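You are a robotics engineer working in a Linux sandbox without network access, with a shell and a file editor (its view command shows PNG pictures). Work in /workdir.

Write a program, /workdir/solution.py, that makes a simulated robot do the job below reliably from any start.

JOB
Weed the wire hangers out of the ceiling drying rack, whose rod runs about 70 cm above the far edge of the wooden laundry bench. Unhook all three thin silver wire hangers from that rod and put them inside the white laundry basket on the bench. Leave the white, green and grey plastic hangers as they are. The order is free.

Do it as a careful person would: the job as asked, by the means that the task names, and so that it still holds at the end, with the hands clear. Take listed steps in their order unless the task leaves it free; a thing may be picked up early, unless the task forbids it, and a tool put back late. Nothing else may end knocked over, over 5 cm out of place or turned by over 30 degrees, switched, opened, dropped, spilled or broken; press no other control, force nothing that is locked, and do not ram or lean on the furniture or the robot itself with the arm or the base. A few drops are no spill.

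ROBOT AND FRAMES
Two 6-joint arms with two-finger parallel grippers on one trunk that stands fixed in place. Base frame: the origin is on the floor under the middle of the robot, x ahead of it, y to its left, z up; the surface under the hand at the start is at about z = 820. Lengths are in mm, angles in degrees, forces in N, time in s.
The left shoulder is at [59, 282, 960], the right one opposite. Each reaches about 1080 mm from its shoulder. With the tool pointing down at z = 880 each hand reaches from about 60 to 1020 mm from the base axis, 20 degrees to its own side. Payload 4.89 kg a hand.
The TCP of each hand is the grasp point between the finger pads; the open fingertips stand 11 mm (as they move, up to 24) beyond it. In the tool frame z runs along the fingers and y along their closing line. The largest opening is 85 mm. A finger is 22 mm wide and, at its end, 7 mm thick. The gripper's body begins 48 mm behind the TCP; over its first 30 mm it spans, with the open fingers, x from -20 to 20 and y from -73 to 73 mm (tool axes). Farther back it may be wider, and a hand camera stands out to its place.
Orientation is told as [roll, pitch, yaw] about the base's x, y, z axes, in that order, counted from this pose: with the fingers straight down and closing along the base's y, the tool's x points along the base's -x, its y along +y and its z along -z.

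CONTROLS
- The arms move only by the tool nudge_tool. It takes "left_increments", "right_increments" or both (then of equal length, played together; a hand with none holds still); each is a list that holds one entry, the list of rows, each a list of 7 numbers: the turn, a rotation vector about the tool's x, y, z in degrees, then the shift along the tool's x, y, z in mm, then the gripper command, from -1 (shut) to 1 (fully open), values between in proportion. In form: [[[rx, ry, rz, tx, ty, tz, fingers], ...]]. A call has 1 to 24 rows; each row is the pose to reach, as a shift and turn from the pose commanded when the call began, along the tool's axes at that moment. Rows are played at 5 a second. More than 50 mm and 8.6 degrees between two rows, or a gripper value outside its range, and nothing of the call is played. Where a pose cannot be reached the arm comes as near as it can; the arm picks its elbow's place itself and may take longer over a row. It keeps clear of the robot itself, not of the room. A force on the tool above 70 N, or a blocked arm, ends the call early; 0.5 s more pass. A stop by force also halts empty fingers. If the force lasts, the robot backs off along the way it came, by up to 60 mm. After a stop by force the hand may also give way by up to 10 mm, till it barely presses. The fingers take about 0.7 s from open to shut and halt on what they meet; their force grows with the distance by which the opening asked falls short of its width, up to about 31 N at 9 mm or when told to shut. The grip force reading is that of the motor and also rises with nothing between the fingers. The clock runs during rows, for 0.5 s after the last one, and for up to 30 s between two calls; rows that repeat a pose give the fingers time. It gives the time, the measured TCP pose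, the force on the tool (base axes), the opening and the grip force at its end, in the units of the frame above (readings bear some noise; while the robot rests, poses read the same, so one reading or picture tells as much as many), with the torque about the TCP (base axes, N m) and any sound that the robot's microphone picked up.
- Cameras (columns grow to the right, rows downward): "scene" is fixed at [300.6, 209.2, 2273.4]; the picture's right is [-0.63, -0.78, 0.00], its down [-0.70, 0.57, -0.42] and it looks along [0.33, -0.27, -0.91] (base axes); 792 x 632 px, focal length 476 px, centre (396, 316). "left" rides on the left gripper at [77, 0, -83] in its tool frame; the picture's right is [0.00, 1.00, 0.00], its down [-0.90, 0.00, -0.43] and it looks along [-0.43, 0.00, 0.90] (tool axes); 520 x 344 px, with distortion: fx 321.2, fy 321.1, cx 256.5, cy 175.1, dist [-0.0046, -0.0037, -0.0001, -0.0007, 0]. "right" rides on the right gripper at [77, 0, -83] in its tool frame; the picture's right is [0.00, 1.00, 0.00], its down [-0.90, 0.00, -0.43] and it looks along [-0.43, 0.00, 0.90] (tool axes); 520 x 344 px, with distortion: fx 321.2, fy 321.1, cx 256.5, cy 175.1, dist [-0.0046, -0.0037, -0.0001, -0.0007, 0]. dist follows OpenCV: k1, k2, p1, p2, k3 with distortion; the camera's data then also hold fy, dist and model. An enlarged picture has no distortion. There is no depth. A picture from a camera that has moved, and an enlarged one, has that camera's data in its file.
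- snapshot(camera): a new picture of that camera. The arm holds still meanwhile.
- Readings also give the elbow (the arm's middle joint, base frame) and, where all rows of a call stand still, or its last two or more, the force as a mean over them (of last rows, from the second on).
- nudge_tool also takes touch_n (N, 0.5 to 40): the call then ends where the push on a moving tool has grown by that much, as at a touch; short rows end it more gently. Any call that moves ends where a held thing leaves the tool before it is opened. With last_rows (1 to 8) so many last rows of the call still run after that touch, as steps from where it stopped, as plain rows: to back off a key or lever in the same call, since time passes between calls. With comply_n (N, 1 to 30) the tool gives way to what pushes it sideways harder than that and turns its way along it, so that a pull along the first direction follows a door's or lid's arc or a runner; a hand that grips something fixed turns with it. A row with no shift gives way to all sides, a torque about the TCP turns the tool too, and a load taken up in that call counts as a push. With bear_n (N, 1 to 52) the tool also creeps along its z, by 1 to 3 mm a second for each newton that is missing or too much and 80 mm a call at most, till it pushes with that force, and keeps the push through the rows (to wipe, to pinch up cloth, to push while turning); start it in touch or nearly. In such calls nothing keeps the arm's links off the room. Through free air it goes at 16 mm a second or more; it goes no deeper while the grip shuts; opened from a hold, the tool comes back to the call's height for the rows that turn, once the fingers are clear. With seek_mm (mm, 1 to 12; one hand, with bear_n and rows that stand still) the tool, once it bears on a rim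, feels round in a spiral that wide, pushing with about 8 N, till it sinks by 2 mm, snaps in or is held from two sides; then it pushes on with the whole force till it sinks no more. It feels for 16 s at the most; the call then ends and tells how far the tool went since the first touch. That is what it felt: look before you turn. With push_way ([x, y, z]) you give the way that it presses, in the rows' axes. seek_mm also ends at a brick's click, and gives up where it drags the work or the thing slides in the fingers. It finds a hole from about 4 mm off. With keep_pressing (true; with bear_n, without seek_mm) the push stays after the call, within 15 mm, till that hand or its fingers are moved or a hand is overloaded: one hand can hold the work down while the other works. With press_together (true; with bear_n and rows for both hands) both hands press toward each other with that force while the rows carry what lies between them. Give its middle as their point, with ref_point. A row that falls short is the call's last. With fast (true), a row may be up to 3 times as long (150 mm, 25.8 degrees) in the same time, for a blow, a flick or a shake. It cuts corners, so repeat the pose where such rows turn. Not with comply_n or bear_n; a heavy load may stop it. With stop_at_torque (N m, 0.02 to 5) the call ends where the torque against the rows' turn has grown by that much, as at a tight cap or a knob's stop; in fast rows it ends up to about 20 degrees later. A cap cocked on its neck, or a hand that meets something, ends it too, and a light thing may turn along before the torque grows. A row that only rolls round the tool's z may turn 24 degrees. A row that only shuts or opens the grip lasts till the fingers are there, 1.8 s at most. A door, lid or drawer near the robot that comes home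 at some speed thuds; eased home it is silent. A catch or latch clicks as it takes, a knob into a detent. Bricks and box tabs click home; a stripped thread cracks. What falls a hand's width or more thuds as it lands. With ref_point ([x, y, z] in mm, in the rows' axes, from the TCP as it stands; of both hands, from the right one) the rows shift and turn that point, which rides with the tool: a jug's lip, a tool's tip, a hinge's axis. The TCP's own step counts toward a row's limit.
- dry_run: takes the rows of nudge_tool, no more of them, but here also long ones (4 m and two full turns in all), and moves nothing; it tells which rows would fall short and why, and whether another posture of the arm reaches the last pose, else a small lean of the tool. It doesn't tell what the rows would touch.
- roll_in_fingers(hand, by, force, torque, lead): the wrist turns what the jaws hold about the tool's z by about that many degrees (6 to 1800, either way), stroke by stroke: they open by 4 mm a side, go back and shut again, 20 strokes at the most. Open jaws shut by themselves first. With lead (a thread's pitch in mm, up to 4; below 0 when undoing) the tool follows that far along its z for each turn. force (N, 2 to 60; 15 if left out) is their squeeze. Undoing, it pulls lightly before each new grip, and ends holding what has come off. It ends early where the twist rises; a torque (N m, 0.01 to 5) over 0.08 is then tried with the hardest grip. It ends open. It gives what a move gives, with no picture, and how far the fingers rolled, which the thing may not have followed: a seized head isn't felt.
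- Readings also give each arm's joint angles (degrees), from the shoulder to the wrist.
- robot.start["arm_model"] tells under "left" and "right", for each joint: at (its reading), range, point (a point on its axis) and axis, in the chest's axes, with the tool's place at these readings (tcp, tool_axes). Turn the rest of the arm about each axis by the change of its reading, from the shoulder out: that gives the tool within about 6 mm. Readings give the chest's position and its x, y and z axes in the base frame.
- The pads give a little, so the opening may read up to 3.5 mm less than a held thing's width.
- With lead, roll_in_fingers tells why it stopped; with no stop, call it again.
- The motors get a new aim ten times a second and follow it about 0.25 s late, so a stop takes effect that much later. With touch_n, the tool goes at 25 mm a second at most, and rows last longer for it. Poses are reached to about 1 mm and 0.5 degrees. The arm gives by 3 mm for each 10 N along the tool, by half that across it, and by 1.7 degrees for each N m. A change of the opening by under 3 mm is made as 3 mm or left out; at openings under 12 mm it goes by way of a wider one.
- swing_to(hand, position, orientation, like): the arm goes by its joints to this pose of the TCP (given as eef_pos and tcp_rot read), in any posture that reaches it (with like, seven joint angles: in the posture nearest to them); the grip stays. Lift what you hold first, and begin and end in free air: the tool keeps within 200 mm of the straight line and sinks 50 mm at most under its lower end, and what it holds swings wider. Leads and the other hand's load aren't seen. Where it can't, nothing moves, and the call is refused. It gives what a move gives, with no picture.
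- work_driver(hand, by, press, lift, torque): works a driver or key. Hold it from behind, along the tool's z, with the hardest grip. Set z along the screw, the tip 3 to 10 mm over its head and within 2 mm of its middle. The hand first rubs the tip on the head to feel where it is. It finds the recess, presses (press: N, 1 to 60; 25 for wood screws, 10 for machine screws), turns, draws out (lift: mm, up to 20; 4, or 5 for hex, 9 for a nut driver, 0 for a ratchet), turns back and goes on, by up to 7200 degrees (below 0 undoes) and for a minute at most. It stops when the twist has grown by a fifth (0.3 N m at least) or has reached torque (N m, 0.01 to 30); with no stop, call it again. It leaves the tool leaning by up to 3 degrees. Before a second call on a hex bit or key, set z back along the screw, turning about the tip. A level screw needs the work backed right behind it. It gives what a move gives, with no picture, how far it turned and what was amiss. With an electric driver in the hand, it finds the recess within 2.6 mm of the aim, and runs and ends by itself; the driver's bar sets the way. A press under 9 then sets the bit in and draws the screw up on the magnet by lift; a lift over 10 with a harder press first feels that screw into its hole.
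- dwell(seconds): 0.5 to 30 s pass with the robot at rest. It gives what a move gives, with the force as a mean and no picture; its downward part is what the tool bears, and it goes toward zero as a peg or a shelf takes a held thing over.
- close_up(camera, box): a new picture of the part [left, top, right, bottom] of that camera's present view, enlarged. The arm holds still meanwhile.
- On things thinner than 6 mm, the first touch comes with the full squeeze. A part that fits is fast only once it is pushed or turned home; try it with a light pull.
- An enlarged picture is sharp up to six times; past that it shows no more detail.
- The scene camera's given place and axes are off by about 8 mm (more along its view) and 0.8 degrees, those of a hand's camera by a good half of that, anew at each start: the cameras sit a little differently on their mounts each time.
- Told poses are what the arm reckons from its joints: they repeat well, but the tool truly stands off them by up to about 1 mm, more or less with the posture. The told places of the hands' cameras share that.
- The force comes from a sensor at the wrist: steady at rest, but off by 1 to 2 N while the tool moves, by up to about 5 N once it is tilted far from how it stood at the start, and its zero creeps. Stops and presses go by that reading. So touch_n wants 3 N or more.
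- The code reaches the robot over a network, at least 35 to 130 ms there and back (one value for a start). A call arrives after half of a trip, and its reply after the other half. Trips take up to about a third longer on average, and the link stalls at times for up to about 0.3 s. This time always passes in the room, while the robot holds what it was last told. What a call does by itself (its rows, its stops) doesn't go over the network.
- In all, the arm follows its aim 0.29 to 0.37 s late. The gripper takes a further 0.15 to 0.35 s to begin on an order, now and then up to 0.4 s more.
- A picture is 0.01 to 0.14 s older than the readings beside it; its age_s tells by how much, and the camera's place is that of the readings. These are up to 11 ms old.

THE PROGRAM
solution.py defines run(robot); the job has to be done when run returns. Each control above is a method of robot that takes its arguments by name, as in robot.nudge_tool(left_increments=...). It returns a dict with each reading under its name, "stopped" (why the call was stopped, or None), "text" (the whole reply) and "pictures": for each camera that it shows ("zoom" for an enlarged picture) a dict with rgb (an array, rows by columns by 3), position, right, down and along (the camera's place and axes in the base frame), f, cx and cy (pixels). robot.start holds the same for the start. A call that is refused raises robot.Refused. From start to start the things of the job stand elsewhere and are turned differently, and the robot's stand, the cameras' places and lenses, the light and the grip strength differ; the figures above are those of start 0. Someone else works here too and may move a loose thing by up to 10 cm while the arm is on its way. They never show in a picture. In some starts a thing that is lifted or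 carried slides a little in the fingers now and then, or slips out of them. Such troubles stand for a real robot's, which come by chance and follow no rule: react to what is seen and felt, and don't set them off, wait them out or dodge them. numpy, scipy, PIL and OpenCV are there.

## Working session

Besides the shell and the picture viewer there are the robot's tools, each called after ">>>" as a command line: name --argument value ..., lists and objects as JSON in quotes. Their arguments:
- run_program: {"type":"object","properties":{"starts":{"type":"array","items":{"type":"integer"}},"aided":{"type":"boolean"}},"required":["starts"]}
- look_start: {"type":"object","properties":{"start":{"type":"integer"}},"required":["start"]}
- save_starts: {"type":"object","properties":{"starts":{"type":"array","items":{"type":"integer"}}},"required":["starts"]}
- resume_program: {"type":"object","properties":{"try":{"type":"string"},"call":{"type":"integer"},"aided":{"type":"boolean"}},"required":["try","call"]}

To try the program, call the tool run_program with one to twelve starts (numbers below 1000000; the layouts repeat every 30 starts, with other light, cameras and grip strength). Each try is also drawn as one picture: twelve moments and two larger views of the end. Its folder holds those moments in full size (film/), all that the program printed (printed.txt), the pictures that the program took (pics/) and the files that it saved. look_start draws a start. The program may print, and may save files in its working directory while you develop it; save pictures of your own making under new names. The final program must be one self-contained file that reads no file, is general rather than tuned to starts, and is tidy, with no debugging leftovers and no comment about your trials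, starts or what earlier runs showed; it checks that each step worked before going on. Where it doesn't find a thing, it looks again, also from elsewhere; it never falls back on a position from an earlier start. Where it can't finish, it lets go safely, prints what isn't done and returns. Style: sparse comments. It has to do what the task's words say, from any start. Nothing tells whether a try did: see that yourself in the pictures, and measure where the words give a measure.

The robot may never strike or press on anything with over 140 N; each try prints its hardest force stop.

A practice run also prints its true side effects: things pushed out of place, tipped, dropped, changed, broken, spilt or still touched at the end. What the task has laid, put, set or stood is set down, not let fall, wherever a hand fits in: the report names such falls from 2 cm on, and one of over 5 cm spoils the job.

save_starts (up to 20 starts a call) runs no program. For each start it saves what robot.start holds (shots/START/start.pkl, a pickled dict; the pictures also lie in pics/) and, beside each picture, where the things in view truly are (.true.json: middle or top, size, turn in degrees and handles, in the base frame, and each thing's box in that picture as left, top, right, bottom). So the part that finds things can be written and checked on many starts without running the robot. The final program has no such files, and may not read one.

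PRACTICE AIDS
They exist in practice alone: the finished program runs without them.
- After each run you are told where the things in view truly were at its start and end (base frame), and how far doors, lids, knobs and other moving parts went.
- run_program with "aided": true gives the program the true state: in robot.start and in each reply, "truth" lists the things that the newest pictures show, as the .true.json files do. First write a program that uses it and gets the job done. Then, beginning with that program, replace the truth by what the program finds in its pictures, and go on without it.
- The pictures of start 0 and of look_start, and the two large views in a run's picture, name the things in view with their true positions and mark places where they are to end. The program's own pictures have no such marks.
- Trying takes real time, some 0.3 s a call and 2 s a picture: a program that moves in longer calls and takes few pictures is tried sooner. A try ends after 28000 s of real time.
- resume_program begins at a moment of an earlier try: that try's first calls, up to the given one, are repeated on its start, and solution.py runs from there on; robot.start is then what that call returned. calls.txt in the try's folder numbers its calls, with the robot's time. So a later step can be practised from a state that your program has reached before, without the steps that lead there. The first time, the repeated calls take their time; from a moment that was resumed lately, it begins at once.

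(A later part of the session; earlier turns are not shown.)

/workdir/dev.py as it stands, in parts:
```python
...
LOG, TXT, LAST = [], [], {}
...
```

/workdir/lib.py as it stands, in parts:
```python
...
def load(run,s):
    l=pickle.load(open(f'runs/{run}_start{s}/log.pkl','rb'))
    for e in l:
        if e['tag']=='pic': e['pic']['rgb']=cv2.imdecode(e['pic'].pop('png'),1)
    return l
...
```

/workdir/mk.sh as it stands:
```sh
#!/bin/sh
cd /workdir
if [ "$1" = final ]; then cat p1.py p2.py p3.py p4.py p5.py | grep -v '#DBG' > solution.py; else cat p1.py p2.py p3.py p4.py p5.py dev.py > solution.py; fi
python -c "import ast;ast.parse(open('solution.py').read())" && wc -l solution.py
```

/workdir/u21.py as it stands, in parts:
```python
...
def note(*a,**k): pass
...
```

View /workdir/runs/061_start241/film.png

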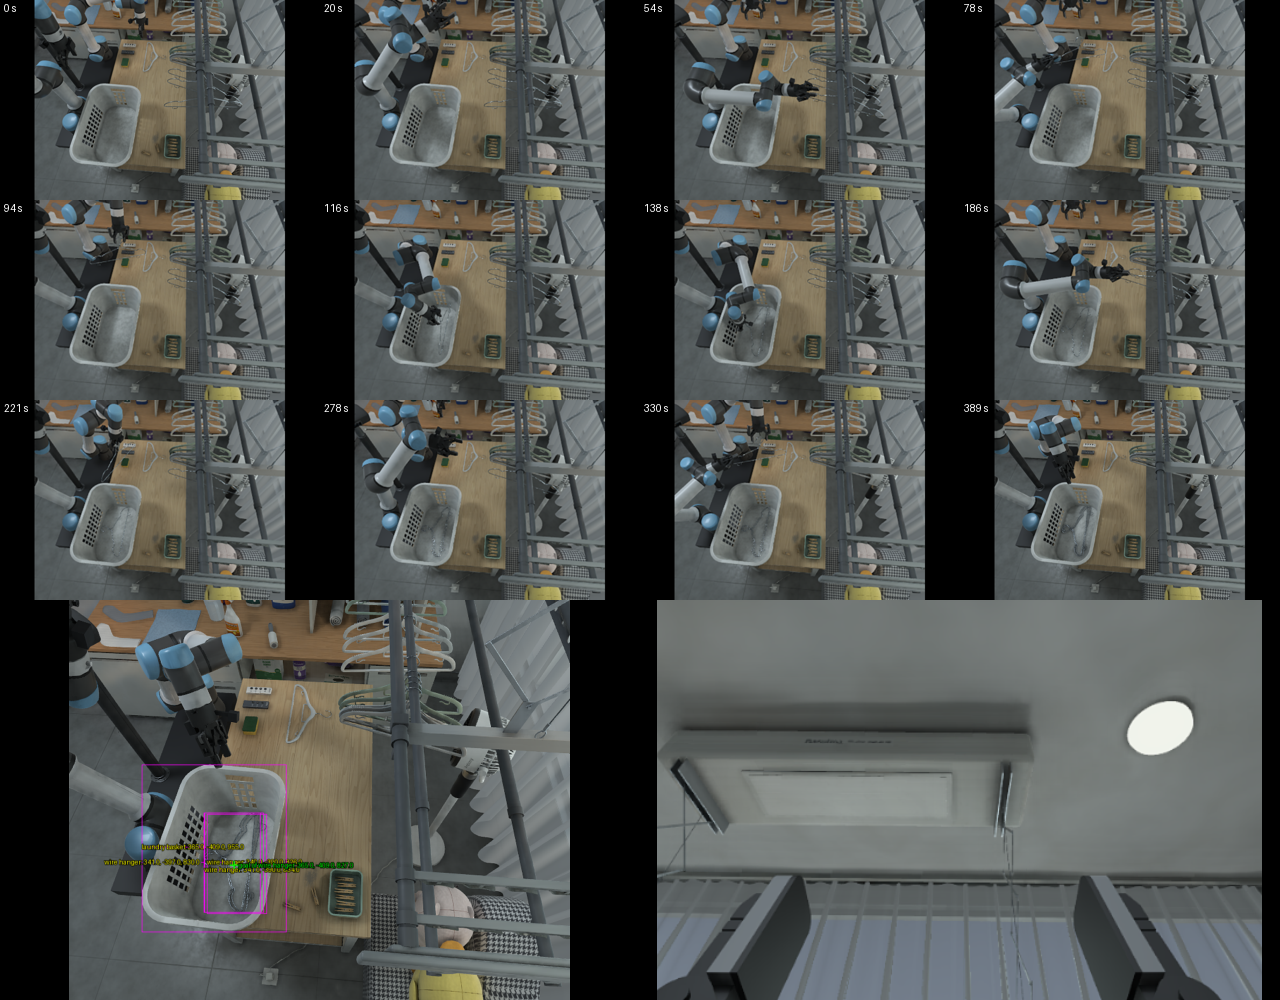

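>>> run_program --starts '[227,228,229,230,231,232,233,234,235,236,237,271]'

```text
start 227: the program ran to its end; ended at 353 s after 172 calls; force stops 0; side effects: none; picture: runs/062_start227/film.png
truly, at the start (base frame, mm): wire hanger middle [940.0, -197.0, 1409.0], turned 4.0 degrees; laundry basket middle [407.0, -154.0, 955.0], turned -92.0 degrees; wire hanger middle [940.0, -110.0, 1409.0], turned 163.0 degrees; wire hanger middle [940.0, -41.0, 1409.0], turned -17.0 degrees
truly, at the end (base frame, mm): wire hanger middle [431.0, -165.0, 826.0], turned -87.0 degrees; laundry basket middle [407.0, -154.0, 955.0], turned -92.0 degrees; wire hanger middle [427.0, -156.0, 830.0], turned 91.0 degrees; wire hanger middle [416.0, -160.0, 834.0], turned -87.0 degrees
truly, parts that move: right rack extension slides from -190 (shut) to 120 (open) mm: 0 at the start, 0 to 0 on the way, 0 at the end; sock clip turns from 0 (shut) to 30 (open) degrees: -0 at the start, -0 to -0 on the way, -0 at the end; sock clip turns from 0 (shut) to 30 (open) degrees: -0 at the start, -0 to -0 on the way, -0 at the end; sock clip turns from 0 (shut) to 30 (open) degrees: -0 at the start, -0 to -0 on the way, -0 at the end; peg jaw turns from 0 (shut) to 16 (open) degrees: -0 at the start, -0 to -0 on the way, -0 at the end; peg jaw turns from 0 (shut) to 16 (open) degrees: -0 at the start, -0 to -0 on the way, -0 at the end; peg jaw turns from 0 (shut) to 16 (open) degrees: -0 at the start, -0 to -0 on the way, -0 at the end; peg jaw turns from 0 (shut) to 16 (open) degrees: -0 at the start, -0 to -0 on the way, -0 at the end
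Done: all 3 wire hangers lie in the basket.

start 228: the program ran to its end; ended at 413 s after 179 calls; force stops 0; side effects: none; picture: runs/062_start228/film.png
truly, at the start (base frame, mm): wire hanger middle [940.0, -197.0, 1409.0], turned 4.0 degrees; laundry basket middle [352.0, -234.0, 955.0], turned 88.0 degrees; wire hanger middle [940.0, -110.0, 1409.0], turned 163.0 degrees; wire hanger middle [940.0, -41.0, 1409.0], turned -17.0 degrees; peg jaw middle [615.0, -431.0, 825.0], turned to -0.0 degrees (shut 0.0, open 16.0); clothes peg middle [609.0, -437.0, 825.0], turned -15.0 degrees
truly, at the end (base frame, mm): wire hanger middle [330.0, -228.0, 826.0], turned 89.0 degrees; laundry basket middle [352.0, -234.0, 955.0], turned 88.0 degrees; wire hanger middle [332.0, -229.0, 830.0], turned -91.0 degrees; wire hanger middle [341.0, -229.0, 834.0], turned 88.0 degrees
truly, parts that move: peg jaw turns from 0 (shut) to 16 (open) degrees: -0 at the start, -0 to -0 on the way, -0 at the end; right rack extension slides from -190 (shut) to 120 (open) mm: 0 at the start, 0 to 0 on the way, 0 at the end; peg jaw turns from 0 (shut) to 16 (open) degrees: -0 at the start, -0 to -0 on the way, -0 at the end; peg jaw turns from 0 (shut) to 16 (open) degrees: -0 at the start, -0 to -0 on the way, -0 at the end; peg jaw turns from 0 (shut) to 16 (open) degrees: -0 at the start, -0 to -0 on the way, -0 at the end; peg jaw turns from 0 (shut) to 16 (open) degrees: -0 at the start, -0 to -0 on the way, -0 at the end; drying rack slides from 0 (shut) to 850 (open) mm: -0 at the start, -0 to -0 on the way, -0 at the end
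Done: all 3 wire hangers lie in the basket.

start 229: the program ran to its end; ended at 431 s after 183 calls; force stops 0; side effects: none; picture: runs/062_start229/film.png
truly, at the start (base frame, mm): wire hanger middle [940.0, -297.0, 1409.0], turned 4.0 degrees; laundry basket middle [342.0, -250.0, 955.0], turned -90.0 degrees; wire hanger middle [940.0, -210.0, 1409.0], turned 163.0 degrees; wire hanger middle [940.0, -141.0, 1409.0], turned -17.0 degrees; plastic hanger middle [940.0, 289.0, 1410.0], turned -175.0 degrees
truly, at the end (base frame, mm): wire hanger middle [318.0, -241.0, 826.0], turned 93.0 degrees; laundry basket middle [342.0, -250.0, 955.0], turned -90.0 degrees; wire hanger middle [325.0, -242.0, 830.0], turned -88.0 degrees; wire hanger middle [333.0, -246.0, 834.0], turned 90.0 degrees
truly, parts that move: right rack extension slides from -190 (shut) to 120 (open) mm: 0 at the start, 0 to 0 on the way, 0 at the end; peg jaw turns from 0 (shut) to 16 (open) degrees: -0 at the start, -0 to -0 on the way, -0 at the end; peg jaw turns from 0 (shut) to 16 (open) degrees: -0 at the start, -0 to -0 on the way, -0 at the end; peg jaw turns from 0 (shut) to 16 (open) degrees: -0 at the start, -0 to -0 on the way, -0 at the end; peg jaw turns from 0 (shut) to 16 (open) degrees: -0 at the start, -0 to -0 on the way, -0 at the end; peg jaw turns from 0 (shut) to 16 (open) degrees: -0 at the start, -0 to -0 on the way, -0 at the end; peg jaw turns from 0 (shut) to 16 (open) degrees: -0 at the start, -0 to -0 on the way, -0 at the end; drying rack slides from 0 (shut) to 850 (open) mm: -0 at the start, -0 to -0 on the way, -0 at the end
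Done: all 3 wire hangers lie in the basket.

start 230: the program ran to its end; ended at 411 s after 183 calls; force stops 0; side effects: none; picture: runs/062_start230/film.png
truly, at the start (base frame, mm): wire hanger middle [940.0, -397.0, 1409.0], turned 4.0 degrees; laundry basket middle [380.0, -205.0, 955.0], turned -90.0 degrees; wire hanger middle [940.0, -310.0, 1409.0], turned 163.0 degrees; wire hanger middle [940.0, -241.0, 1409.0], turned -17.0 degrees; plastic hanger middle [592.0, 415.0, 823.0], turned -90.0 degrees; plastic hanger middle [940.0, 289.0, 1410.0], turned 3.0 degrees; sponge middle [300.0, 300.0, 836.0]
truly, at the end (base frame, mm): wire hanger middle [352.0, -203.0, 826.0], turned 90.0 degrees; laundry basket middle [380.0, -205.0, 955.0], turned -90.0 degrees; wire hanger middle [369.0, -220.0, 830.0], turned -95.0 degrees; wire hanger middle [370.0, -208.0, 834.0], turned 90.0 degrees
truly, parts that move: right rack extension slides from -190 (shut) to 120 (open) mm: 0 at the start, 0 to 0 on the way, 0 at the end; sock clip turns from 0 (shut) to 30 (open) degrees: -0 at the start, -0 to -0 on the way, -0 at the end; sock clip turns from 0 (shut) to 30 (open) degrees: -0 at the start, -0 to -0 on the way, -0 at the end; sock clip turns from 0 (shut) to 30 (open) degrees: -0 at the start, -0 to -0 on the way, -0 at the end; peg jaw turns from 0 (shut) to 16 (open) degrees: -0 at the start, -0 to -0 on the way, -0 at the end; peg jaw turns from 0 (shut) to 16 (open) degrees: -0 at the start, -0 to -0 on the way, -0 at the end; peg jaw turns from 0 (shut) to 16 (open) degrees: -0 at the start, -0 to -0 on the way, -0 at the end; peg jaw turns from 0 (shut) to 16 (open) degrees: -0 at the start, -0 to -0 on the way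, -0 at the end
Done: all 3 wire hangers lie in the basket.

start 231: the program ran to its end; ended at 344 s after 169 calls; force stops 0; side effects: none; picture: runs/062_start231/film.png
truly, at the start (base frame, mm): wire hanger middle [940.0, -297.0, 1409.0], turned 4.0 degrees; laundry basket middle [380.0, -145.0, 955.0], turned -90.0 degrees; wire hanger middle [940.0, -210.0, 1409.0], turned 163.0 degrees; wire hanger middle [940.0, -141.0, 1409.0], turned -17.0 degrees; plastic hanger middle [940.0, 289.0, 1410.0], turned -175.0 degrees
truly, at the end (base frame, mm): wire hanger middle [402.0, -152.0, 826.0], turned -85.0 degrees; laundry basket middle [380.0, -145.0, 955.0], turned -90.0 degrees; wire hanger middle [398.0, -145.0, 830.0], turned 94.0 degrees; wire hanger middle [390.0, -147.0, 834.0], turned -88.0 degrees
truly, parts that move: right rack extension slides from -190 (shut) to 120 (open) mm: 0 at the start, 0 to 0 on the way, 0 at the end; peg jaw turns from 0 (shut) to 16 (open) degrees: -0 at the start, -0 to -0 on the way, -0 at the end; peg jaw turns from 0 (shut) to 16 (open) degrees: -0 at the start, -0 to -0 on the way, -0 at the end; peg jaw turns from 0 (shut) to 16 (open) degrees: -0 at the start, -0 to -0 on the way, -0 at the end; peg jaw turns from 0 (shut) to 16 (open) degrees: -0 at the start, -0 to -0 on the way, -0 at the end; peg jaw turns from 0 (shut) to 16 (open) degrees: -0 at the start, -0 to -0 on the way, -0 at the end; peg jaw turns from 0 (shut) to 16 (open) degrees: -0 at the start, -0 to -0 on the way, -0 at the end; peg jaw turns from 0 (shut) to 16 (open) degrees: -0 at the start, -0 to -0 on the way, -0 at the end
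Done: all 3 wire hangers lie in the basket.

start 232: the program ran to its end; ended at 368 s after 180 calls; force stops 0; side effects: none; picture: runs/062_start232/film.png
truly, at the start (base frame, mm): wire hanger middle [940.0, -297.0, 1409.0], turned 4.0 degrees; laundry basket middle [380.0, -122.0, 955.0], turned -90.0 degrees; wire hanger middle [940.0, -210.0, 1409.0], turned 163.0 degrees; wire hanger middle [940.0, -141.0, 1409.0], turned -17.0 degrees; clothes peg middle [692.0, -323.0, 825.0], turned -70.0 degrees; plastic hanger middle [940.0, 289.0, 1410.0], turned -175.0 degrees; peg jaw middle [700.0, -325.0, 825.0], turned to -0.0 degrees (shut 0.0, open 16.0)
truly, at the end (base frame, mm): wire hanger middle [408.0, -131.0, 826.0], turned -86.0 degrees; laundry basket middle [380.0, -122.0, 955.0], turned -90.0 degrees; wire hanger middle [405.0, -122.0, 830.0], turned 92.0 degrees; wire hanger middle [389.0, -128.0, 834.0], turned -84.0 degrees
truly, parts that move: peg jaw turns from 0 (shut) to 16 (open) degrees: -0 at the start, -0 to -0 on the way, -0 at the end; right rack extension slides from -190 (shut) to 120 (open) mm: 0 at the start, 0 to 0 on the way, 0 at the end; peg jaw turns from 0 (shut) to 16 (open) degrees: -0 at the start, -0 to -0 on the way, -0 at the end; peg jaw turns from 0 (shut) to 16 (open) degrees: -0 at the start, -0 to -0 on the way, -0 at the end; peg jaw turns from 0 (shut) to 16 (open) degrees: -0 at the start, -0 to -0 on the way, -0 at the end; peg jaw turns from 0 (shut) to 16 (open) degrees: -0 at the start, -0 to -0 on the way, -0 at the end; peg jaw turns from 0 (shut) to 16 (open) degrees: -0 at the start, -0 to -0 on the way, -0 at the end; peg jaw turns from 0 (shut) to 16 (open) degrees: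 -0 at the start, -0 to -0 on the way, -0 at the end
Done: all 3 wire hangers lie in the basket.

start 233: the program ran to its end; ended at 368 s after 179 calls; force stops 0; side effects: none; picture: runs/062_start233/film.png
truly, at the start (base frame, mm): wire hanger middle [940.0, -247.0, 1409.0], turned 4.0 degrees; laundry basket middle [362.0, -127.0, 955.0], turned 90.0 degrees; wire hanger middle [940.0, -160.0, 1409.0], turned 163.0 degrees; wire hanger middle [940.0, -91.0, 1409.0], turned -17.0 degrees; peg jaw middle [562.0, -442.0, 825.0], turned to -0.0 degrees (shut 0.0, open 16.0); clothes peg middle [556.0, -448.0, 825.0], turned -15.0 degrees; clothes peg middle [639.0, -401.0, 825.0], turned -70.0 degrees; peg jaw middle [647.0, -403.0, 825.0], turned to -0.0 degrees (shut 0.0, open 16.0)
truly, at the end (base frame, mm): wire hanger middle [386.0, -128.0, 826.0], turned -88.0 degrees; laundry basket middle [362.0, -127.0, 955.0], turned 90.0 degrees; wire hanger middle [385.0, -126.0, 830.0], turned 93.0 degrees; wire hanger middle [372.0, -133.0, 834.0], turned -84.0 degrees
truly, parts that move: peg jaw turns from 0 (shut) to 16 (open) degrees: -0 at the start, -0 to -0 on the way, -0 at the end; peg jaw turns from 0 (shut) to 16 (open) degrees: -0 at the start, -0 to -0 on the way, -0 at the end; right rack extension slides from -190 (shut) to 120 (open) mm: 0 at the start, 0 to 0 on the way, 0 at the end; sock clip turns from 0 (shut) to 30 (open) degrees: -0 at the start, -0 to -0 on the way, -0 at the end; peg jaw turns from 0 (shut) to 16 (open) degrees: -0 at the start, -0 to -0 on the way, -0 at the end; peg jaw turns from 0 (shut) to 16 (open) degrees: -0 at the start, -0 to -0 on the way, -0 at the end; peg jaw turns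 from 0 (shut) to 16 (open) degrees: -0 at the start, -0 to -0 on the way, -0 at the end; peg jaw turns from 0 (shut) to 16 (open) degrees: -0 at the start, -0 to -0 on the way, -0 at the end
Done: all 3 wire hangers lie in the basket.

start 234: the program ran to its end; ended at 397 s after 164 calls; force stops 0; side effects: none; picture: runs/062_start234/film.png
truly, at the start (base frame, mm): wire hanger middle [940.0, -297.0, 1409.0], turned 4.0 degrees; laundry basket middle [337.0, -250.0, 955.0], turned -90.0 degrees; wire hanger middle [940.0, -211.0, 1409.0], turned 163.0 degrees; wire hanger middle [940.0, -141.0, 1409.0], turned -17.0 degrees; plastic hanger middle [940.0, 289.0, 1410.0], turned -176.0 degrees
truly, at the end (base frame, mm): wire hanger middle [370.0, -243.0, 826.0], turned 118.0 degrees; laundry basket middle [337.0, -250.0, 955.0], turned -90.0 degrees; wire hanger middle [319.0, -264.0, 830.0], turned -85.0 degrees; wire hanger middle [327.0, -250.0, 834.0], turned 92.0 degrees
truly, parts that move: right rack extension slides from -190 (shut) to 120 (open) mm: 0 at the start, 0 to 0 on the way, 0 at the end; peg jaw turns from 0 (shut) to 16 (open) degrees: -0 at the start, -0 to -0 on the way, -0 at the end; peg jaw turns from 0 (shut) to 16 (open) degrees: -0 at the start, -0 to -0 on the way, -0 at the end; peg jaw turns from 0 (shut) to 16 (open) degrees: -0 at the start, -0 to -0 on the way, -0 at the end; peg jaw turns from 0 (shut) to 16 (open) degrees: -0 at the start, -0 to -0 on the way, -0 at the end; peg jaw turns from 0 (shut) to 16 (open) degrees: -0 at the start, -0 to -0 on the way, -0 at the end; peg jaw turns from 0 (shut) to 16 (open) degrees: -0 at the start, -0 to -0 on the way, -0 at the end; peg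 jaw turns from 0 (shut) to 16 (open) degrees: -0 at the start, -0 to -0 on the way, -0 at the end
A hanger slipped in the left hand inside the basket and was let go there.
Done: all 3 wire hangers lie in the basket.

start 235: the program ran to its end; ended at 352 s after 170 calls; force stops 0; side effects: none; picture: runs/062_start235/film.png
truly, at the start (base frame, mm): wire hanger middle [940.0, -197.0, 1409.0], turned 4.0 degrees; laundry basket middle [380.0, -111.0, 955.0], turned -90.0 degrees; wire hanger middle [940.0, -110.0, 1409.0], turned 163.0 degrees; wire hanger middle [940.0, -41.0, 1409.0], turned -17.0 degrees; clothes peg middle [692.0, -312.0, 825.0], turned -70.0 degrees; peg jaw middle [700.0, -314.0, 825.0], turned to -0.0 degrees (shut 0.0, open 16.0); peg tray middle [810.0, -296.0, 842.0], turned -90.0 degrees; peg jaw middle [808.0, -280.0, 829.0], turned to -0.0 degrees (shut 0.0, open 16.0); clothes peg middle [803.0, -287.0, 829.0], turned 0.0 degrees; clothes peg middle [803.0, -240.0, 829.0], turned -2.0 degrees; peg jaw middle [808.0, -233.0, 829.0], turned to -0.0 degrees (shut 0.0, open 16.0); peg jaw middle [814.0, -304.0, 829.0], turned to -0.0 degrees (shut 0.0, open 16.0); clothes peg middle [810.0, -311.0, 829.0], turned -2.0 degrees; clothes peg middle [815.0, -264.0, 829.0], turned 1.0 degrees; peg jaw middle [819.0, -257.0, 829.0], turned to -0.0 degrees (shut 0.0, open 16.0); peg jaw middle [813.0, -351.0, 829.0], turned to -0.0 degrees (shut 0.0, open 16.0)
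truly, at the end (base frame, mm): wire hanger middle [403.0, -112.0, 826.0], turned -90.0 degrees; laundry basket middle [380.0, -111.0, 955.0], turned -90.0 degrees; wire hanger middle [395.0, -116.0, 830.0], turned 92.0 degrees; wire hanger middle [390.0, -118.0, 834.0], turned -88.0 degrees
truly, parts that move: peg jaw turns from 0 (shut) to 16 (open) degrees: -0 at the start, -0 to -0 on the way, -0 at the end; peg jaw turns from 0 (shut) to 16 (open) degrees: -0 at the start, -0 to -0 on the way, -0 at the end; peg jaw turns from 0 (shut) to 16 (open) degrees: -0 at the start, -0 to -0 on the way, -0 at the end; peg jaw turns from 0 (shut) to 16 (open) degrees: -0 at the start, -0 to -0 on the way, -0 at the end; peg jaw turns from 0 (shut) to 16 (open) degrees: -0 at the start, -0 to -0 on the way, -0 at the end; peg jaw turns from 0 (shut) to 16 (open) degrees: -0 at the start, -0 to -0 on the way, -0 at the end; right rack extension slides from -190 (shut) to 120 (open) mm: 0 at the start, 0 to 0 on the way, 0 at the end; sock clip turns from 0 (shut) to 30 (open) degrees: -0 at the start, -0 to -0 on the way, -0 at the end
Done: all 3 wire hangers lie in the basket.

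start 236: the program ran to its end; ended at 399 s after 179 calls; force stops 0; side effects: none; picture: runs/062_start236/film.png
truly, at the start (base frame, mm): wire hanger middle [940.0, -397.0, 1409.0], turned 4.0 degrees; laundry basket middle [380.0, -204.0, 955.0], turned -90.0 degrees; wire hanger middle [940.0, -310.0, 1409.0], turned 163.0 degrees; wire hanger middle [940.0, -241.0, 1409.0], turned -17.0 degrees; plastic hanger middle [592.0, 415.0, 823.0], turned -90.0 degrees; plastic hanger middle [940.0, 289.0, 1410.0], turned 3.0 degrees; sponge middle [300.0, 300.0, 836.0]
truly, at the end (base frame, mm): wire hanger middle [352.0, -204.0, 826.0], turned 84.0 degrees; laundry basket middle [380.0, -204.0, 955.0], turned -90.0 degrees; wire hanger middle [352.0, -208.0, 830.0], turned -94.0 degrees; wire hanger middle [369.0, -208.0, 834.0], turned 88.0 degrees
truly, parts that move: right rack extension slides from -190 (shut) to 120 (open) mm: 0 at the start, 0 to 0 on the way, 0 at the end; sock clip turns from 0 (shut) to 30 (open) degrees: -0 at the start, -0 to -0 on the way, -0 at the end; sock clip turns from 0 (shut) to 30 (open) degrees: -0 at the start, -0 to -0 on the way, -0 at the end; sock clip turns from 0 (shut) to 30 (open) degrees: -0 at the start, -0 to -0 on the way, -0 at the end; peg jaw turns from 0 (shut) to 16 (open) degrees: -0 at the start, -0 to -0 on the way, -0 at the end; peg jaw turns from 0 (shut) to 16 (open) degrees: -0 at the start, -0 to -0 on the way, -0 at the end; peg jaw turns from 0 (shut) to 16 (open) degrees: -0 at the start, -0 to -0 on the way, -0 at the end; peg jaw turns from 0 (shut) to 16 (open) degrees: -0 at the start, -0 to -0 on the way, -0 at the end
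Done: all 3 wire hangers lie in the basket.

start 237: the program ran to its end; ended at 384 s after 177 calls; force stops 0; side effects: none; picture: runs/062_start237/film.png
truly, at the start (base frame, mm): wire hanger middle [940.0, -197.0, 1409.0], turned 4.0 degrees; laundry basket middle [380.0, -182.0, 955.0], turned -90.0 degrees; wire hanger middle [940.0, -110.0, 1409.0], turned 163.0 degrees; wire hanger middle [940.0, -41.0, 1409.0], turned -17.0 degrees
truly, at the end (base frame, mm): wire hanger middle [347.0, -175.0, 826.0], turned 113.0 degrees; laundry basket middle [379.0, -181.0, 955.0], turned -90.0 degrees; wire hanger middle [359.0, -198.0, 830.0], turned -86.0 degrees; wire hanger middle [370.0, -184.0, 834.0], turned 92.0 degrees
truly, parts that move: right rack extension slides from -190 (shut) to 120 (open) mm: 0 at the start, 0 to 0 on the way, 0 at the end; sock clip turns from 0 (shut) to 30 (open) degrees: -0 at the start, -0 to -0 on the way, -0 at the end; sock clip turns from 0 (shut) to 30 (open) degrees: -0 at the start, -0 to -0 on the way, -0 at the end; sock clip turns from 0 (shut) to 30 (open) degrees: -0 at the start, -0 to -0 on the way, -0 at the end; peg jaw turns from 0 (shut) to 16 (open) degrees: -0 at the start, -0 to -0 on the way, -0 at the end; peg jaw turns from 0 (shut) to 16 (open) degrees: -0 at the start, -0 to -0 on the way, -0 at the end; peg jaw turns from 0 (shut) to 16 (open) degrees: -0 at the start, -0 to -0 on the way, -0 at the end; peg jaw turns from 0 (shut) to 16 (open) degrees: -0 at the start, -0 to -0 on the way, -0 at the end
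Done: all 3 wire hangers lie in the basket.

start 271: the program ran to its end; ended at 443 s after 193 calls; force stops 0; side effects: none; picture: runs/062_start271/film.png
truly, at the start (base frame, mm): wire hanger middle [940.0, -397.0, 1409.0], turned 4.0 degrees; laundry basket middle [357.0, -420.0, 955.0], turned 89.0 degrees; wire hanger middle [940.0, -311.0, 1409.0], turned 163.0 degrees; wire hanger middle [940.0, -241.0, 1409.0], turned -17.0 degrees; plastic hanger middle [592.0, 415.0, 823.0], turned -90.0 degrees; sponge middle [300.0, 300.0, 836.0]
truly, at the end (base frame, mm): wire hanger middle [350.0, -392.0, 826.0], turned 89.0 degrees; laundry basket middle [362.0, -408.0, 955.0], turned 89.0 degrees; wire hanger middle [350.0, -389.0, 830.0], turned -90.0 degrees; wire hanger middle [341.0, -386.0, 834.0], turned 89.0 degrees
truly, parts that move: right rack extension slides from -190 (shut) to 120 (open) mm: 0 at the start, 0 to 0 on the way, 0 at the end; sock clip turns from 0 (shut) to 30 (open) degrees: -0 at the start, -0 to -0 on the way, -0 at the end; peg jaw turns from 0 (shut) to 16 (open) degrees: -0 at the start, -0 to -0 on the way, -0 at the end; peg jaw turns from 0 (shut) to 16 (open) degrees: -0 at the start, -0 to -0 on the way, -0 at the end; peg jaw turns from 0 (shut) to 16 (open) degrees: -0 at the start, -0 to -0 on the way, -0 at the end; peg jaw turns from 0 (shut) to 16 (open) degrees: -0 at the start, -0 to -0 on the way, -0 at the end; peg jaw turns from 0 (shut) to 16 (open) degrees: -0 at the start, -0 to -0 on the way, -0 at the end; peg jaw turns from 0 (shut) to 16 (open) degrees: -0 at the start, -0 to -0 on the way, -0 at the end
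Done: all 3 wire hangers lie in the basket.
```

```bash
cd /workdir && ./mk.sh
```

```text
1080 solution.py
```

>>> run_program --starts '[241,271]' --aided true

```text
start 241: the program ran to its end; ended at 399 s after 190 calls; force stops 0; side effects: none; picture: runs/063_start241/film.png
truly, at the start (base frame, mm): wire hanger middle [940.0, -397.0, 1409.0], turned 4.0 degrees; laundry basket middle [357.0, -420.0, 955.0], turned 89.0 degrees; wire hanger middle [940.0, -311.0, 1409.0], turned 163.0 degrees; wire hanger middle [940.0, -241.0, 1409.0], turned -17.0 degrees; plastic hanger middle [592.0, 415.0, 823.0], turned -90.0 degrees; plastic hanger middle [940.0, 289.0, 1410.0], turned 3.0 degrees; sponge middle [300.0, 300.0, 836.0]
truly, at the end (base frame, mm): wire hanger middle [354.0, -397.0, 826.0], turned 89.0 degrees; laundry basket middle [362.0, -411.0, 955.0], turned 88.0 degrees; wire hanger middle [337.0, -400.0, 830.0], turned -94.0 degrees; wire hanger middle [348.0, -395.0, 858.0], turned 90.0 degrees
truly, parts that move: right rack extension slides from -190 (shut) to 120 (open) mm: 0 at the start, 0 to 0 on the way, 0 at the end; peg jaw turns from 0 (shut) to 16 (open) degrees: -0 at the start, -0 to -0 on the way, -0 at the end; peg jaw turns from 0 (shut) to 16 (open) degrees: -0 at the start, -0 to -0 on the way, -0 at the end; peg jaw turns from 0 (shut) to 16 (open) degrees: -0 at the start, -0 to -0 on the way, -0 at the end; peg jaw turns from 0 (shut) to 16 (open) degrees: -0 at the start, -0 to -0 on the way, -0 at the end; peg jaw turns from 0 (shut) to 16 (open) degrees: -0 at the start, -0 to -0 on the way, -0 at the end; peg jaw turns from 0 (shut) to 16 (open) degrees: -0 at the start, -0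 to -0 on the way, -0 at the end; drying rack slides from 0 (shut) to 850 (open) mm: -0 at the start, -0 to -0 on the way, -0 at the end
Done: all 3 wire hangers lie in the basket.

start 271: the program ran to its end; ended at 427 s after 192 calls; force stops 0; side effects: none; picture: runs/063_start271/film.png
truly, at the start (base frame, mm): wire hanger middle [940.0, -397.0, 1409.0], turned 4.0 degrees; laundry basket middle [357.0, -420.0, 955.0], turned 89.0 degrees; wire hanger middle [940.0, -311.0, 1409.0], turned 163.0 degrees; wire hanger middle [940.0, -241.0, 1409.0], turned -17.0 degrees; plastic hanger middle [592.0, 415.0, 823.0], turned -90.0 degrees; sponge middle [300.0, 300.0, 836.0]
truly, at the end (base frame, mm): wire hanger middle [356.0, -396.0, 826.0], turned 92.0 degrees; laundry basket middle [362.0, -412.0, 955.0], turned 88.0 degrees; wire hanger middle [355.0, -395.0, 830.0], turned -88.0 degrees; wire hanger middle [341.0, -393.0, 834.0], turned 91.0 degrees
truly, parts that move: right rack extension slides from -190 (shut) to 120 (open) mm: 0 at the start, 0 to 0 on the way, 0 at the end; sock clip turns from 0 (shut) to 30 (open) degrees: -0 at the start, -0 to -0 on the way, -0 at the end; peg jaw turns from 0 (shut) to 16 (open) degrees: -0 at the start, -0 to -0 on the way, -0 at the end; peg jaw turns from 0 (shut) to 16 (open) degrees: -0 at the start, -0 to -0 on the way, -0 at the end; peg jaw turns from 0 (shut) to 16 (open) degrees: -0 at the start, -0 to -0 on the way, -0 at the end; peg jaw turns from 0 (shut) to 16 (open) degrees: -0 at the start, -0 to -0 on the way, -0 at the end; peg jaw turns from 0 (shut) to 16 (open) degrees: -0 at the start, -0 to -0 on the way, -0 at the end; peg jaw turns from 0 (shut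) to 16 (open) degrees: -0 at the start, -0 to -0 on the way, -0 at the end
Done: all 3 wire hangers lie in the basket.
```

```bash
cd /workdir && cp old/final_v10.py solution.py && cat > v12.py <<'EOF'
from lib import *
import sys
for s in sys.argv[2:]:
    l=load(sys.argv[1],s); prev=None
    for e in l:
        if e['tag']=='pic' and e['truth']:
            b=[x for x in e['truth'] if 'laundry' in x['name']]
            if b and (b[0]['centre'][:2],b[0]['yaw'])!=prev: prev=(b[0]['centre'][:2],b[0]['yaw']); print(s,e['n'],prev)
EOF
python v12.py 063 241 271; for s in 241 271; do grep -v "neck\|rod\|near\|grip\|pre " runs/063_start$s/log.txt | cut -c1-130 | grep -v "tip [1-9] "; done
```

```text
241 2 ([357.0, -420.0], 89.0)
241 48 ([358.0, -418.0], 89.0)
241 62 ([358.0, -417.0], 89.0)
241 121 ([358.0, -415.0], 89.0)
241 186 ([362.0, -411.0], 88.0)
271 2 ([357.0, -420.0], 89.0)
271 47 ([357.0, -419.0], 89.0)
271 61 ([358.0, -417.0], 89.0)
271 109 ([358.0, -416.0], 89.0)
271 188 ([362.0, -412.0], 88.0)
  5    4.0 basket search [70. 41. 41. 27. 27. 32.] err [ 2.9 -3.5] 0.2
 14   27.3 lay [-1.  0.] [  32.3   15.7   20.    30.    66.     0.     0.  -123.1]
 14   27.3 meeting [ 380.   10. 1215.   30.   12.    0.] 29 [ 23.9   1.8   0.   56.8  66.8  70.  147.3]
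 14   27.3 swivel 14.770037176572927 -21
 24   68.1 retreat [22, 19, 16, 16, 19]
 25   70.8 route gap right 11.725708951789144 -9.277278115176614
 30   77.6 meet 0.52 81 [ 0.5  0.7  0.4 -0.9  2.6 -2.4] err [0.9 0.2 3.5] -0.4 12 [1146.0, 1448.0]
 40   92.3 hold 53.2 0.62 [ 0.4 -0.6 -0.2  1.9 -0.9 -0.1] err [-0.9 -0.2 -1. ] -0.1 12 [1145.0, 1448.0]
 40   92.3 carry 18 62
 44  108.3 hold 53.2 0.54 [-0.3  0.1  0.2  2.1  0.7 -1.3] err [-2.9 -0.8  1.2] -0.4 29 [1101.0, 1500.0]
 44  108.3 basket check [38. 35. 26. 25. 23. 17.] err [ 1.4 -3.3] -0.1
 44  108.3 landing -0.1 -0.2 True -0.1 (15, (66, -7, 5.5))
 46  117.2 short left stopped in row 13 (left hand): the force on the tool changed b 27 0 [-0.9, -0.8, -0.5]
 47  120.5 down 0 rise 1
 48  120.5 hold 53.2 0.52 [ 3.5 -0.6 -0.4  0.7  0.7 -1.6] err [-2.5 -1.6  1.2] 0.3 5 [823.0, 1043.0]
 48  120.5 landing -0.1 0.4 True -0.1 (15, (66, -7, 5.5))
 55  129.6 tip 11 53.2 [-0.3, -0.7, 0.1]
 56  130.9 tip 13 53.2 [-0.9, 0.0, 0.8]
 57  132.2 tip 15 53.2 [-0.1, -0.2, 0.5]
 58  133.6 tip 17 53.2 [-0.9, 0.0, 1.0]
 59  134.9 tip 19 53.2 [-0.4, 0.3, 1.7]
 60  136.3 tip 21 53.2 [-0.2, 0.1, 0.7]
 61  137.7 tip 23 53.2 [-0.1, -0.1, -0.2]
 62  137.7 flat 79 53.2 [(66, [823.0, 915.0]), (0, [1299.0, 1519.0]), (0, [1299.0, 1519.0])]
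 66  143.4 free 0.55 None
 74  159.9 lay [-1.  0.] [  32.3   15.4   20.    30.    66.     0.     0.  -122.8]
 74  159.9 meeting [ 380.   10. 1215.   30.   12.    0.] 29 [ 23.9   1.8   0.   56.8  66.8  70.  147.3]
 74  159.9 swivel 60.111008798049 0
 83  189.6 retreat [22, 19, 16, 16, 19]
 89  198.5 meet 0.53 81 [ 0.3  1.5  0.2 -0.9  2.2 -4.5] err [0.3 0.3 2.6] -0.2 12 [1142.0, 1446.0]
 99  213.0 hold 53.2 0.62 [ 0.4 -2.2  0.1  0.7 -0.6 -0.5] err [-0.6 -0.6 -1.2] -0.0 12 [1141.0, 1443.0]
 99  213.0 carry 18 60
103  228.7 hold 53.2 0.56 [ 0.3 -2.2  0.1  1.  -0.5 -0.6] err [-3.4 -0.7 -1. ] -0.2 29 [1103.0, 1499.0]
103  228.7 basket check [39. 35. 24. 25. 23. 21.] err [ 1.6 -3.3] -0.4
103  228.7 landing 2.2 -0.1 True 2.2 (15, (66, -7, 0))
105  237.6 short left stopped in row 13 (left hand): the force on the tool changed b 26 0 [-1.9, -1.3, -0.6]
106  240.6 down 2 rise 3
107  240.6 hold 53.2 0.46 [ 4.2 -1.3  0.9  1.1 -0.5  1.1] err [-1.9 -0.9 -2. ] -0.1 4 [823.0, 1048.0]
107  240.6 landing 2.2 -0.9 True 2.2 (14, (66, -7, 0))
114  249.8 tip 11 52.8 [-0.7, 0.6, 1.0]
115  251.2 tip 13 52.8 [-0.4, 0.9, 1.2]
116  252.6 tip 15 52.8 [-0.3, -0.3, -0.1]
117  253.9 tip 17 52.8 [-0.6, 0.7, 0.5]
118  255.3 tip 19 52.8 [-0.2, 0.3, 0.4]
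119  256.6 tip 21 52.8 [-0.6, 0.0, 0.9]
120  257.9 tip 23 52.8 [-0.4, 0.6, 0.9]
121  257.9 flat 80 52.8 [(90, [824.0, 828.0]), (70, [820.0, 928.0]), (0, [1299.0, 1519.0])]
125  263.6 free 0.44 None
139  289.7 lay [-1.  0.] [  32.3   16.2   20.    30.    66.     0.     0.  -122.7]
139  289.7 meeting [ 380.   10. 1215.   30.   12.    0.] 29 [ 23.9   1.8   0.   56.8  66.8  70.  147.3]
139  289.7 swivel 33.47383039243444 0
149  326.9 retreat [22, 19, 16, -99, 19]
155  335.5 meet 0.5 81 [-0.3  1.5  0.2 -1.5  2.  -3.6] err [ 1.4 -0.4 -0.1] -0.2 12 [1140.0, 1444.0]
165  350.5 hold 53.2 0.61 [ 0.5 -0.6  0.1  0.8 -1.8  0.6] err [ 1.5  0.1 -1.5] -0.4 12 [1138.0, 1443.0]
165  350.5 carry 18 60
169  366.0 hold 53.2 0.55 [ 0.3 -1.3  0.   1.1 -1.1  0.8] err [-2.4 -0.2 -1.6] -0.5 29 [1102.0, 1500.0]
169  366.0 basket check [37. 33. 25. 25. 23. 16.] err [ 1.1 -2.5] -0.3
169  366.0 landing 1.3 -0.0 True 1.3 (17, (66, 0, 5.5))
171  376.8 short left stopped in row 23 (left hand): the force on the tool changed b 7 1 [-1.8, -2.5, -0.3]
171  376.8 down 1 rise 5
172  376.8 hold 53.2 0.38 [ 6.7 -1.8 -0.4  0.2 -1.7  1.3] err [-3.3 -0.5 -2.5] -0.3 2 [822.0, 1050.0]
172  376.8 landing 1.3 0.3 True 1.3 (17, (66, 0, 5.5))
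177  383.0 settle left 6 [  64.7   52.6    0.    38.5  100.   104.6 -119.3] []
179  385.4 tip 11 53.2 [0.1, -0.6, 0.5]
180  386.8 tip 13 53.2 [0.6, -0.1, -0.3]
181  388.1 tip 15 53.2 [-0.6, -0.6, 1.2]
182  389.5 tip 17 53.2 [0.6, -0.1, 0.5]
183  390.8 tip 19 53.2 [-0.9, 0.0, 0.6]
184  392.1 tip 21 53.2 [0.1, -0.1, 1.1]
185  393.3 short left stopped in row 2 (left hand): the force on the tool changed by 12 2 [-0.5, -0.1, 0.2]
186  393.3 flat 92 53.2 [(90, [824.0, 828.0]), (90, [828.0, 832.0]), (63, [823.0, 930.0])]
190  398.8 free 0.43 None
  5    4.4 basket search [67. 30. 40. 40. 28. 36.] err [-3.4  0.6] 0.1
 14   28.6 lay [-1.  0.] [  32.3   13.7   20.    30.    66.     0.     0.  -123.2]
 14   28.6 meeting [ 380.   10. 1215.   30.   12.    0.] 29 [ 24.    1.8   0.   56.7  66.7  70.  147.3]
 14   28.6 swivel 17.603982947971758 -14
 24   68.8 retreat [22, 19, 16, 16, -6]
 25   71.7 route gap right 11.510157860204117 -5.092544361150885
 30   79.1 meet 0.51 81 [ 0.4 -0.5  0.3 -1.6 -0.4  4.5] err [0.5 1.7 1. ] -0.3 11 [1154.0, 1451.0]
 40   94.0 hold 53.1 0.6 [ 0.3 -0.5  0.1 -0.4  1.  -0.6] err [0.1 0.5 1. ] -0.4 11 [1153.0, 1451.0]
 40   94.0 carry 18 62
 44  110.3 hold 53.1 0.55 [ 0.3 -0.8  0.1 -1.2  0.6  0.7] err [ 0.1  1.3 -0.6] -0.1 30 [1101.0, 1501.0]
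 44  110.3 basket check [37. 33. 22. 22. 17. 33.] err [-2.4 -3.2] -0.2
 44  110.3 landing 0.8 -0.1 True 0.8 (15, (66, -7, 5.5))
 46  121.6 short left stopped in row 24 (left hand): the force on the tool changed b 5 0 [-0.8, -3.7, 0.4]
 46  121.6 down 1 rise 2
 47  121.6 hold 53.1 0.55 [ 3.8 -1.4 -0.4 -1.   1.   0.4] err [-1.   0.6 -0. ] 0.3 4 [823.0, 1048.0]
 47  121.6 landing 0.8 0.4 True 0.8 (16, (66, -7, 5.5))
 54  131.8 tip 11 53.1 [0.0, -1.6, 1.1]
 55  133.3 tip 13 53.1 [0.3, -1.9, 1.1]
 56  134.7 tip 15 53.1 [0.1, -2.8, 0.6]
 57  136.1 tip 17 53.1 [0.7, -2.3, 1.1]
 58  137.6 tip 19 53.1 [-0.6, -3.2, 1.2]
 59  139.0 tip 21 53.1 [-0.2, -2.1, 0.8]
 60  140.4 tip 23 53.1 [-0.2, -1.1, 1.1]
 61  140.4 flat 80 53.1 [(65, [823.0, 920.0]), (0, [1299.0, 1519.0]), (0, [1299.0, 1519.0])]
 65  146.6 free 0.58 None
 73  163.0 lay [-1.  0.] [  32.3   14.9   20.    30.    66.     0.     0.  -122.9]
 73  163.0 meeting [ 380.   10. 1215.   30.   12.    0.] 29 [ 24.    1.8   0.   56.7  66.7  70.  147.3]
 73  163.0 swivel 63.984241189752424 0
 82  194.7 retreat [22, 19, 16, 16, 19]
 83  197.6 route gap right 11.18884151265748 -8.671573150402082
 88  204.3 meet 0.52 82 [ 0.5  0.4  0.4 -0.1 -0.7  3.1] err [-0.2  1.2  0.8] -0.4 12 [1150.0, 1450.0]
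 98  219.8 hold 53.1 0.58 [-0.2 -1.9  0.1  0.1  0.5 -1. ] err [-1.2  0.9  0. ] -0.2 11 [1150.0, 1449.0]
 98  219.8 carry 18 61
102  235.8 hold 53.1 0.53 [-0.2  2.   0.9  0.6 -0.  -0.1] err [ 3.6  0.4 -0.3] -0.9 29 [1103.0, 1499.0]
102  235.8 basket check [38. 34. 24. 23. 34. 23.] err [-2.8 -1.8] 0.0
102  235.8 landing -2.0 -0.9 True -2.0 (15, (66, 0, -5.5))
104  247.1 short left stopped in row 24 (left hand): the force on the tool changed b 6 1 [-0.5, -2.3, -0.4]
104  247.1 down -2 rise 3
105  247.1 hold 53.1 0.41 [ 9.8 10.6  2.6  0.5  0.9  0.3] err [14.9 -2.7  1.6] -0.6 1 [822.0, 1051.0]
105  247.1 landing -10.8 -1.7 True -2.7 (15, (66, 0, -5.5))
107  253.5 short left stopped in row 13 (left hand): the force on the tool changed b 27 1 [-0.5, -2.3, -0.2]
108  256.9 down -3 rise 1
109  256.9 hold 53.1 0.43 [10.1  9.3  2.7  0.5 -0.7  2. ] err [11.2 -0.1  0.1] -0.2 2 [823.0, 1047.0]
109  256.9 landing -9.5 -1.9 True -2.4 (15, (66, 0, -5.5))
111  265.4 short left stopped in row 24 (left hand): the force on the tool changed b 5 0 [-0.1, -2.2, -0.2]
111  265.4 down -2 rise 2
112  265.4 hold 53.1 0.42 [10.7  0.9  1.5  0.5 -1.5  2.6] err [-1.6 -0.4 -1.1] 0.0 2 [823.0, 1049.0]
112  265.4 landing -2.4 -1.4 True -2.4 (15, (66, 0, -5.5))
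115  270.8 settle left 5 [  64.6   57.2    0.    27.5   93.2  110.4 -118.2] []
117  273.3 settle left 9 [  65.3   56.     0.    32.2   94.1  106.5 -115.9] []
119  275.9 tip 11 53.1 [-1.2, -1.0, 1.2]
120  277.3 tip 13 53.1 [-0.5, -0.8, 0.7]
121  278.8 tip 15 53.1 [-0.5, -0.8, 1.1]
122  280.2 tip 17 53.1 [0.0, -0.8, 0.4]
123  281.7 tip 19 53.1 [-0.2, -1.5, 0.8]
124  283.1 tip 21 53.1 [0.2, -1.1, 0.8]
125  284.5 tip 23 53.1 [-0.6, -0.6, 0.9]
126  284.5 flat 80 53.1 [(90, [824.0, 828.0]), (63, [824.0, 928.0]), (0, [1299.0, 1519.0])]
130  290.6 free 0.65 None
138  307.0 lay [-1.  0.] [  32.3   15.4   20.    30.    66.     0.     0.  -123.3]
138  307.0 meeting [ 380.   10. 1215.   30.   12.    0.] 29 [ 24.    1.8   0.   56.7  66.7  70.  147.3]
138  307.0 swivel 37.0359733895133 0
148  342.9 retreat [22, 19, 16, -99, 19]
149  345.7 route gap right 10.972514070776993 -9.147881553862362
154  352.0 meet 0.52 81 [ 0.2  0.4  0.1  0.3 -0.3  2.4] err [0.1 2.2 2.7] -0.1 12 [1149.0, 1452.0]
164  367.5 hold 53.1 0.58 [ 0.1 -0.4 -0.2  0.3  0.8 -0.3] err [-0.6  0.6  0.9] 0.1 12 [1148.0, 1453.0]
164  367.5 carry 18 62
168  383.7 hold 53.1 0.52 [0.4 0.1 0.1 0.7 0.6 0.9] err [-0.6  0.6  0.9] 0.1 30 [1101.0, 1502.0]
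168  383.7 basket check [38. 34. 23. 23. 34. 23.] err [-3.1 -2.2] -0.2
168  383.7 landing -0.1 -0.1 True -0.1 (16, (66, 0, 5.5))
170  394.7 short left stopped in row 24 (left hand): the force on the tool changed b 4 0 [-0.7, -2.8, -0.3]
170  394.7 down 0 rise 3
171  394.7 hold 53.1 0.36 [ 9.4  6.3 -0.3  0.9 -0.2  2. ] err [ 7.9 -2.8 -0.1] 0.5 1 [826.0, 1048.0]
171  394.7 landing -6.2 0.8 True 0.0 (16, (66, 0, 5.5))
173  402.4 short left stopped in row 24 (left hand): the force on the tool changed b 6 0 [-0.5, -3.7, 0.7]
173  402.4 down 0 rise 3
174  402.4 hold 53.1 0.41 [ 7.6 -1.2 -0.3  0.5 -1.   2.4] err [-3.5  0.7 -0.8] 0.4 1 [825.0, 1049.0]
174  402.4 landing 0.0 0.2 True 0.0 (16, (66, 0, 5.5))
180  410.5 settle left 6 [  65.1   54.2    0.    35.9   96.6  103.9 -119.2] []
181  412.0 tip 11 53.1 [0.1, -1.8, 0.4]
182  413.7 tip 13 53.1 [0.2, -2.0, 0.0]
183  415.1 tip 15 53.1 [-0.2, -2.3, 0.8]
184  416.6 tip 17 53.1 [-1.0, -1.6, 1.2]
185  418.1 tip 19 53.1 [-0.1, -1.9, 0.8]
186  419.5 tip 21 53.1 [0.6, -1.5, 0.4]
187  420.9 tip 23 53.1 [-0.1, -1.1, 0.6]
188  420.9 flat 81 53.1 [(90, [824.0, 828.0]), (90, [828.0, 832.0]), (66, [826.0, 921.0])]
192  427.2 free 0.4 None
```

```bash
cd /workdir && ./mk.sh final && cmp solution.py old/final_v10.py && grep -c "note(\|truth\|LAST\|open(\|dbg\|pickle" solution.py
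```

```text
1014 solution.py
0
```

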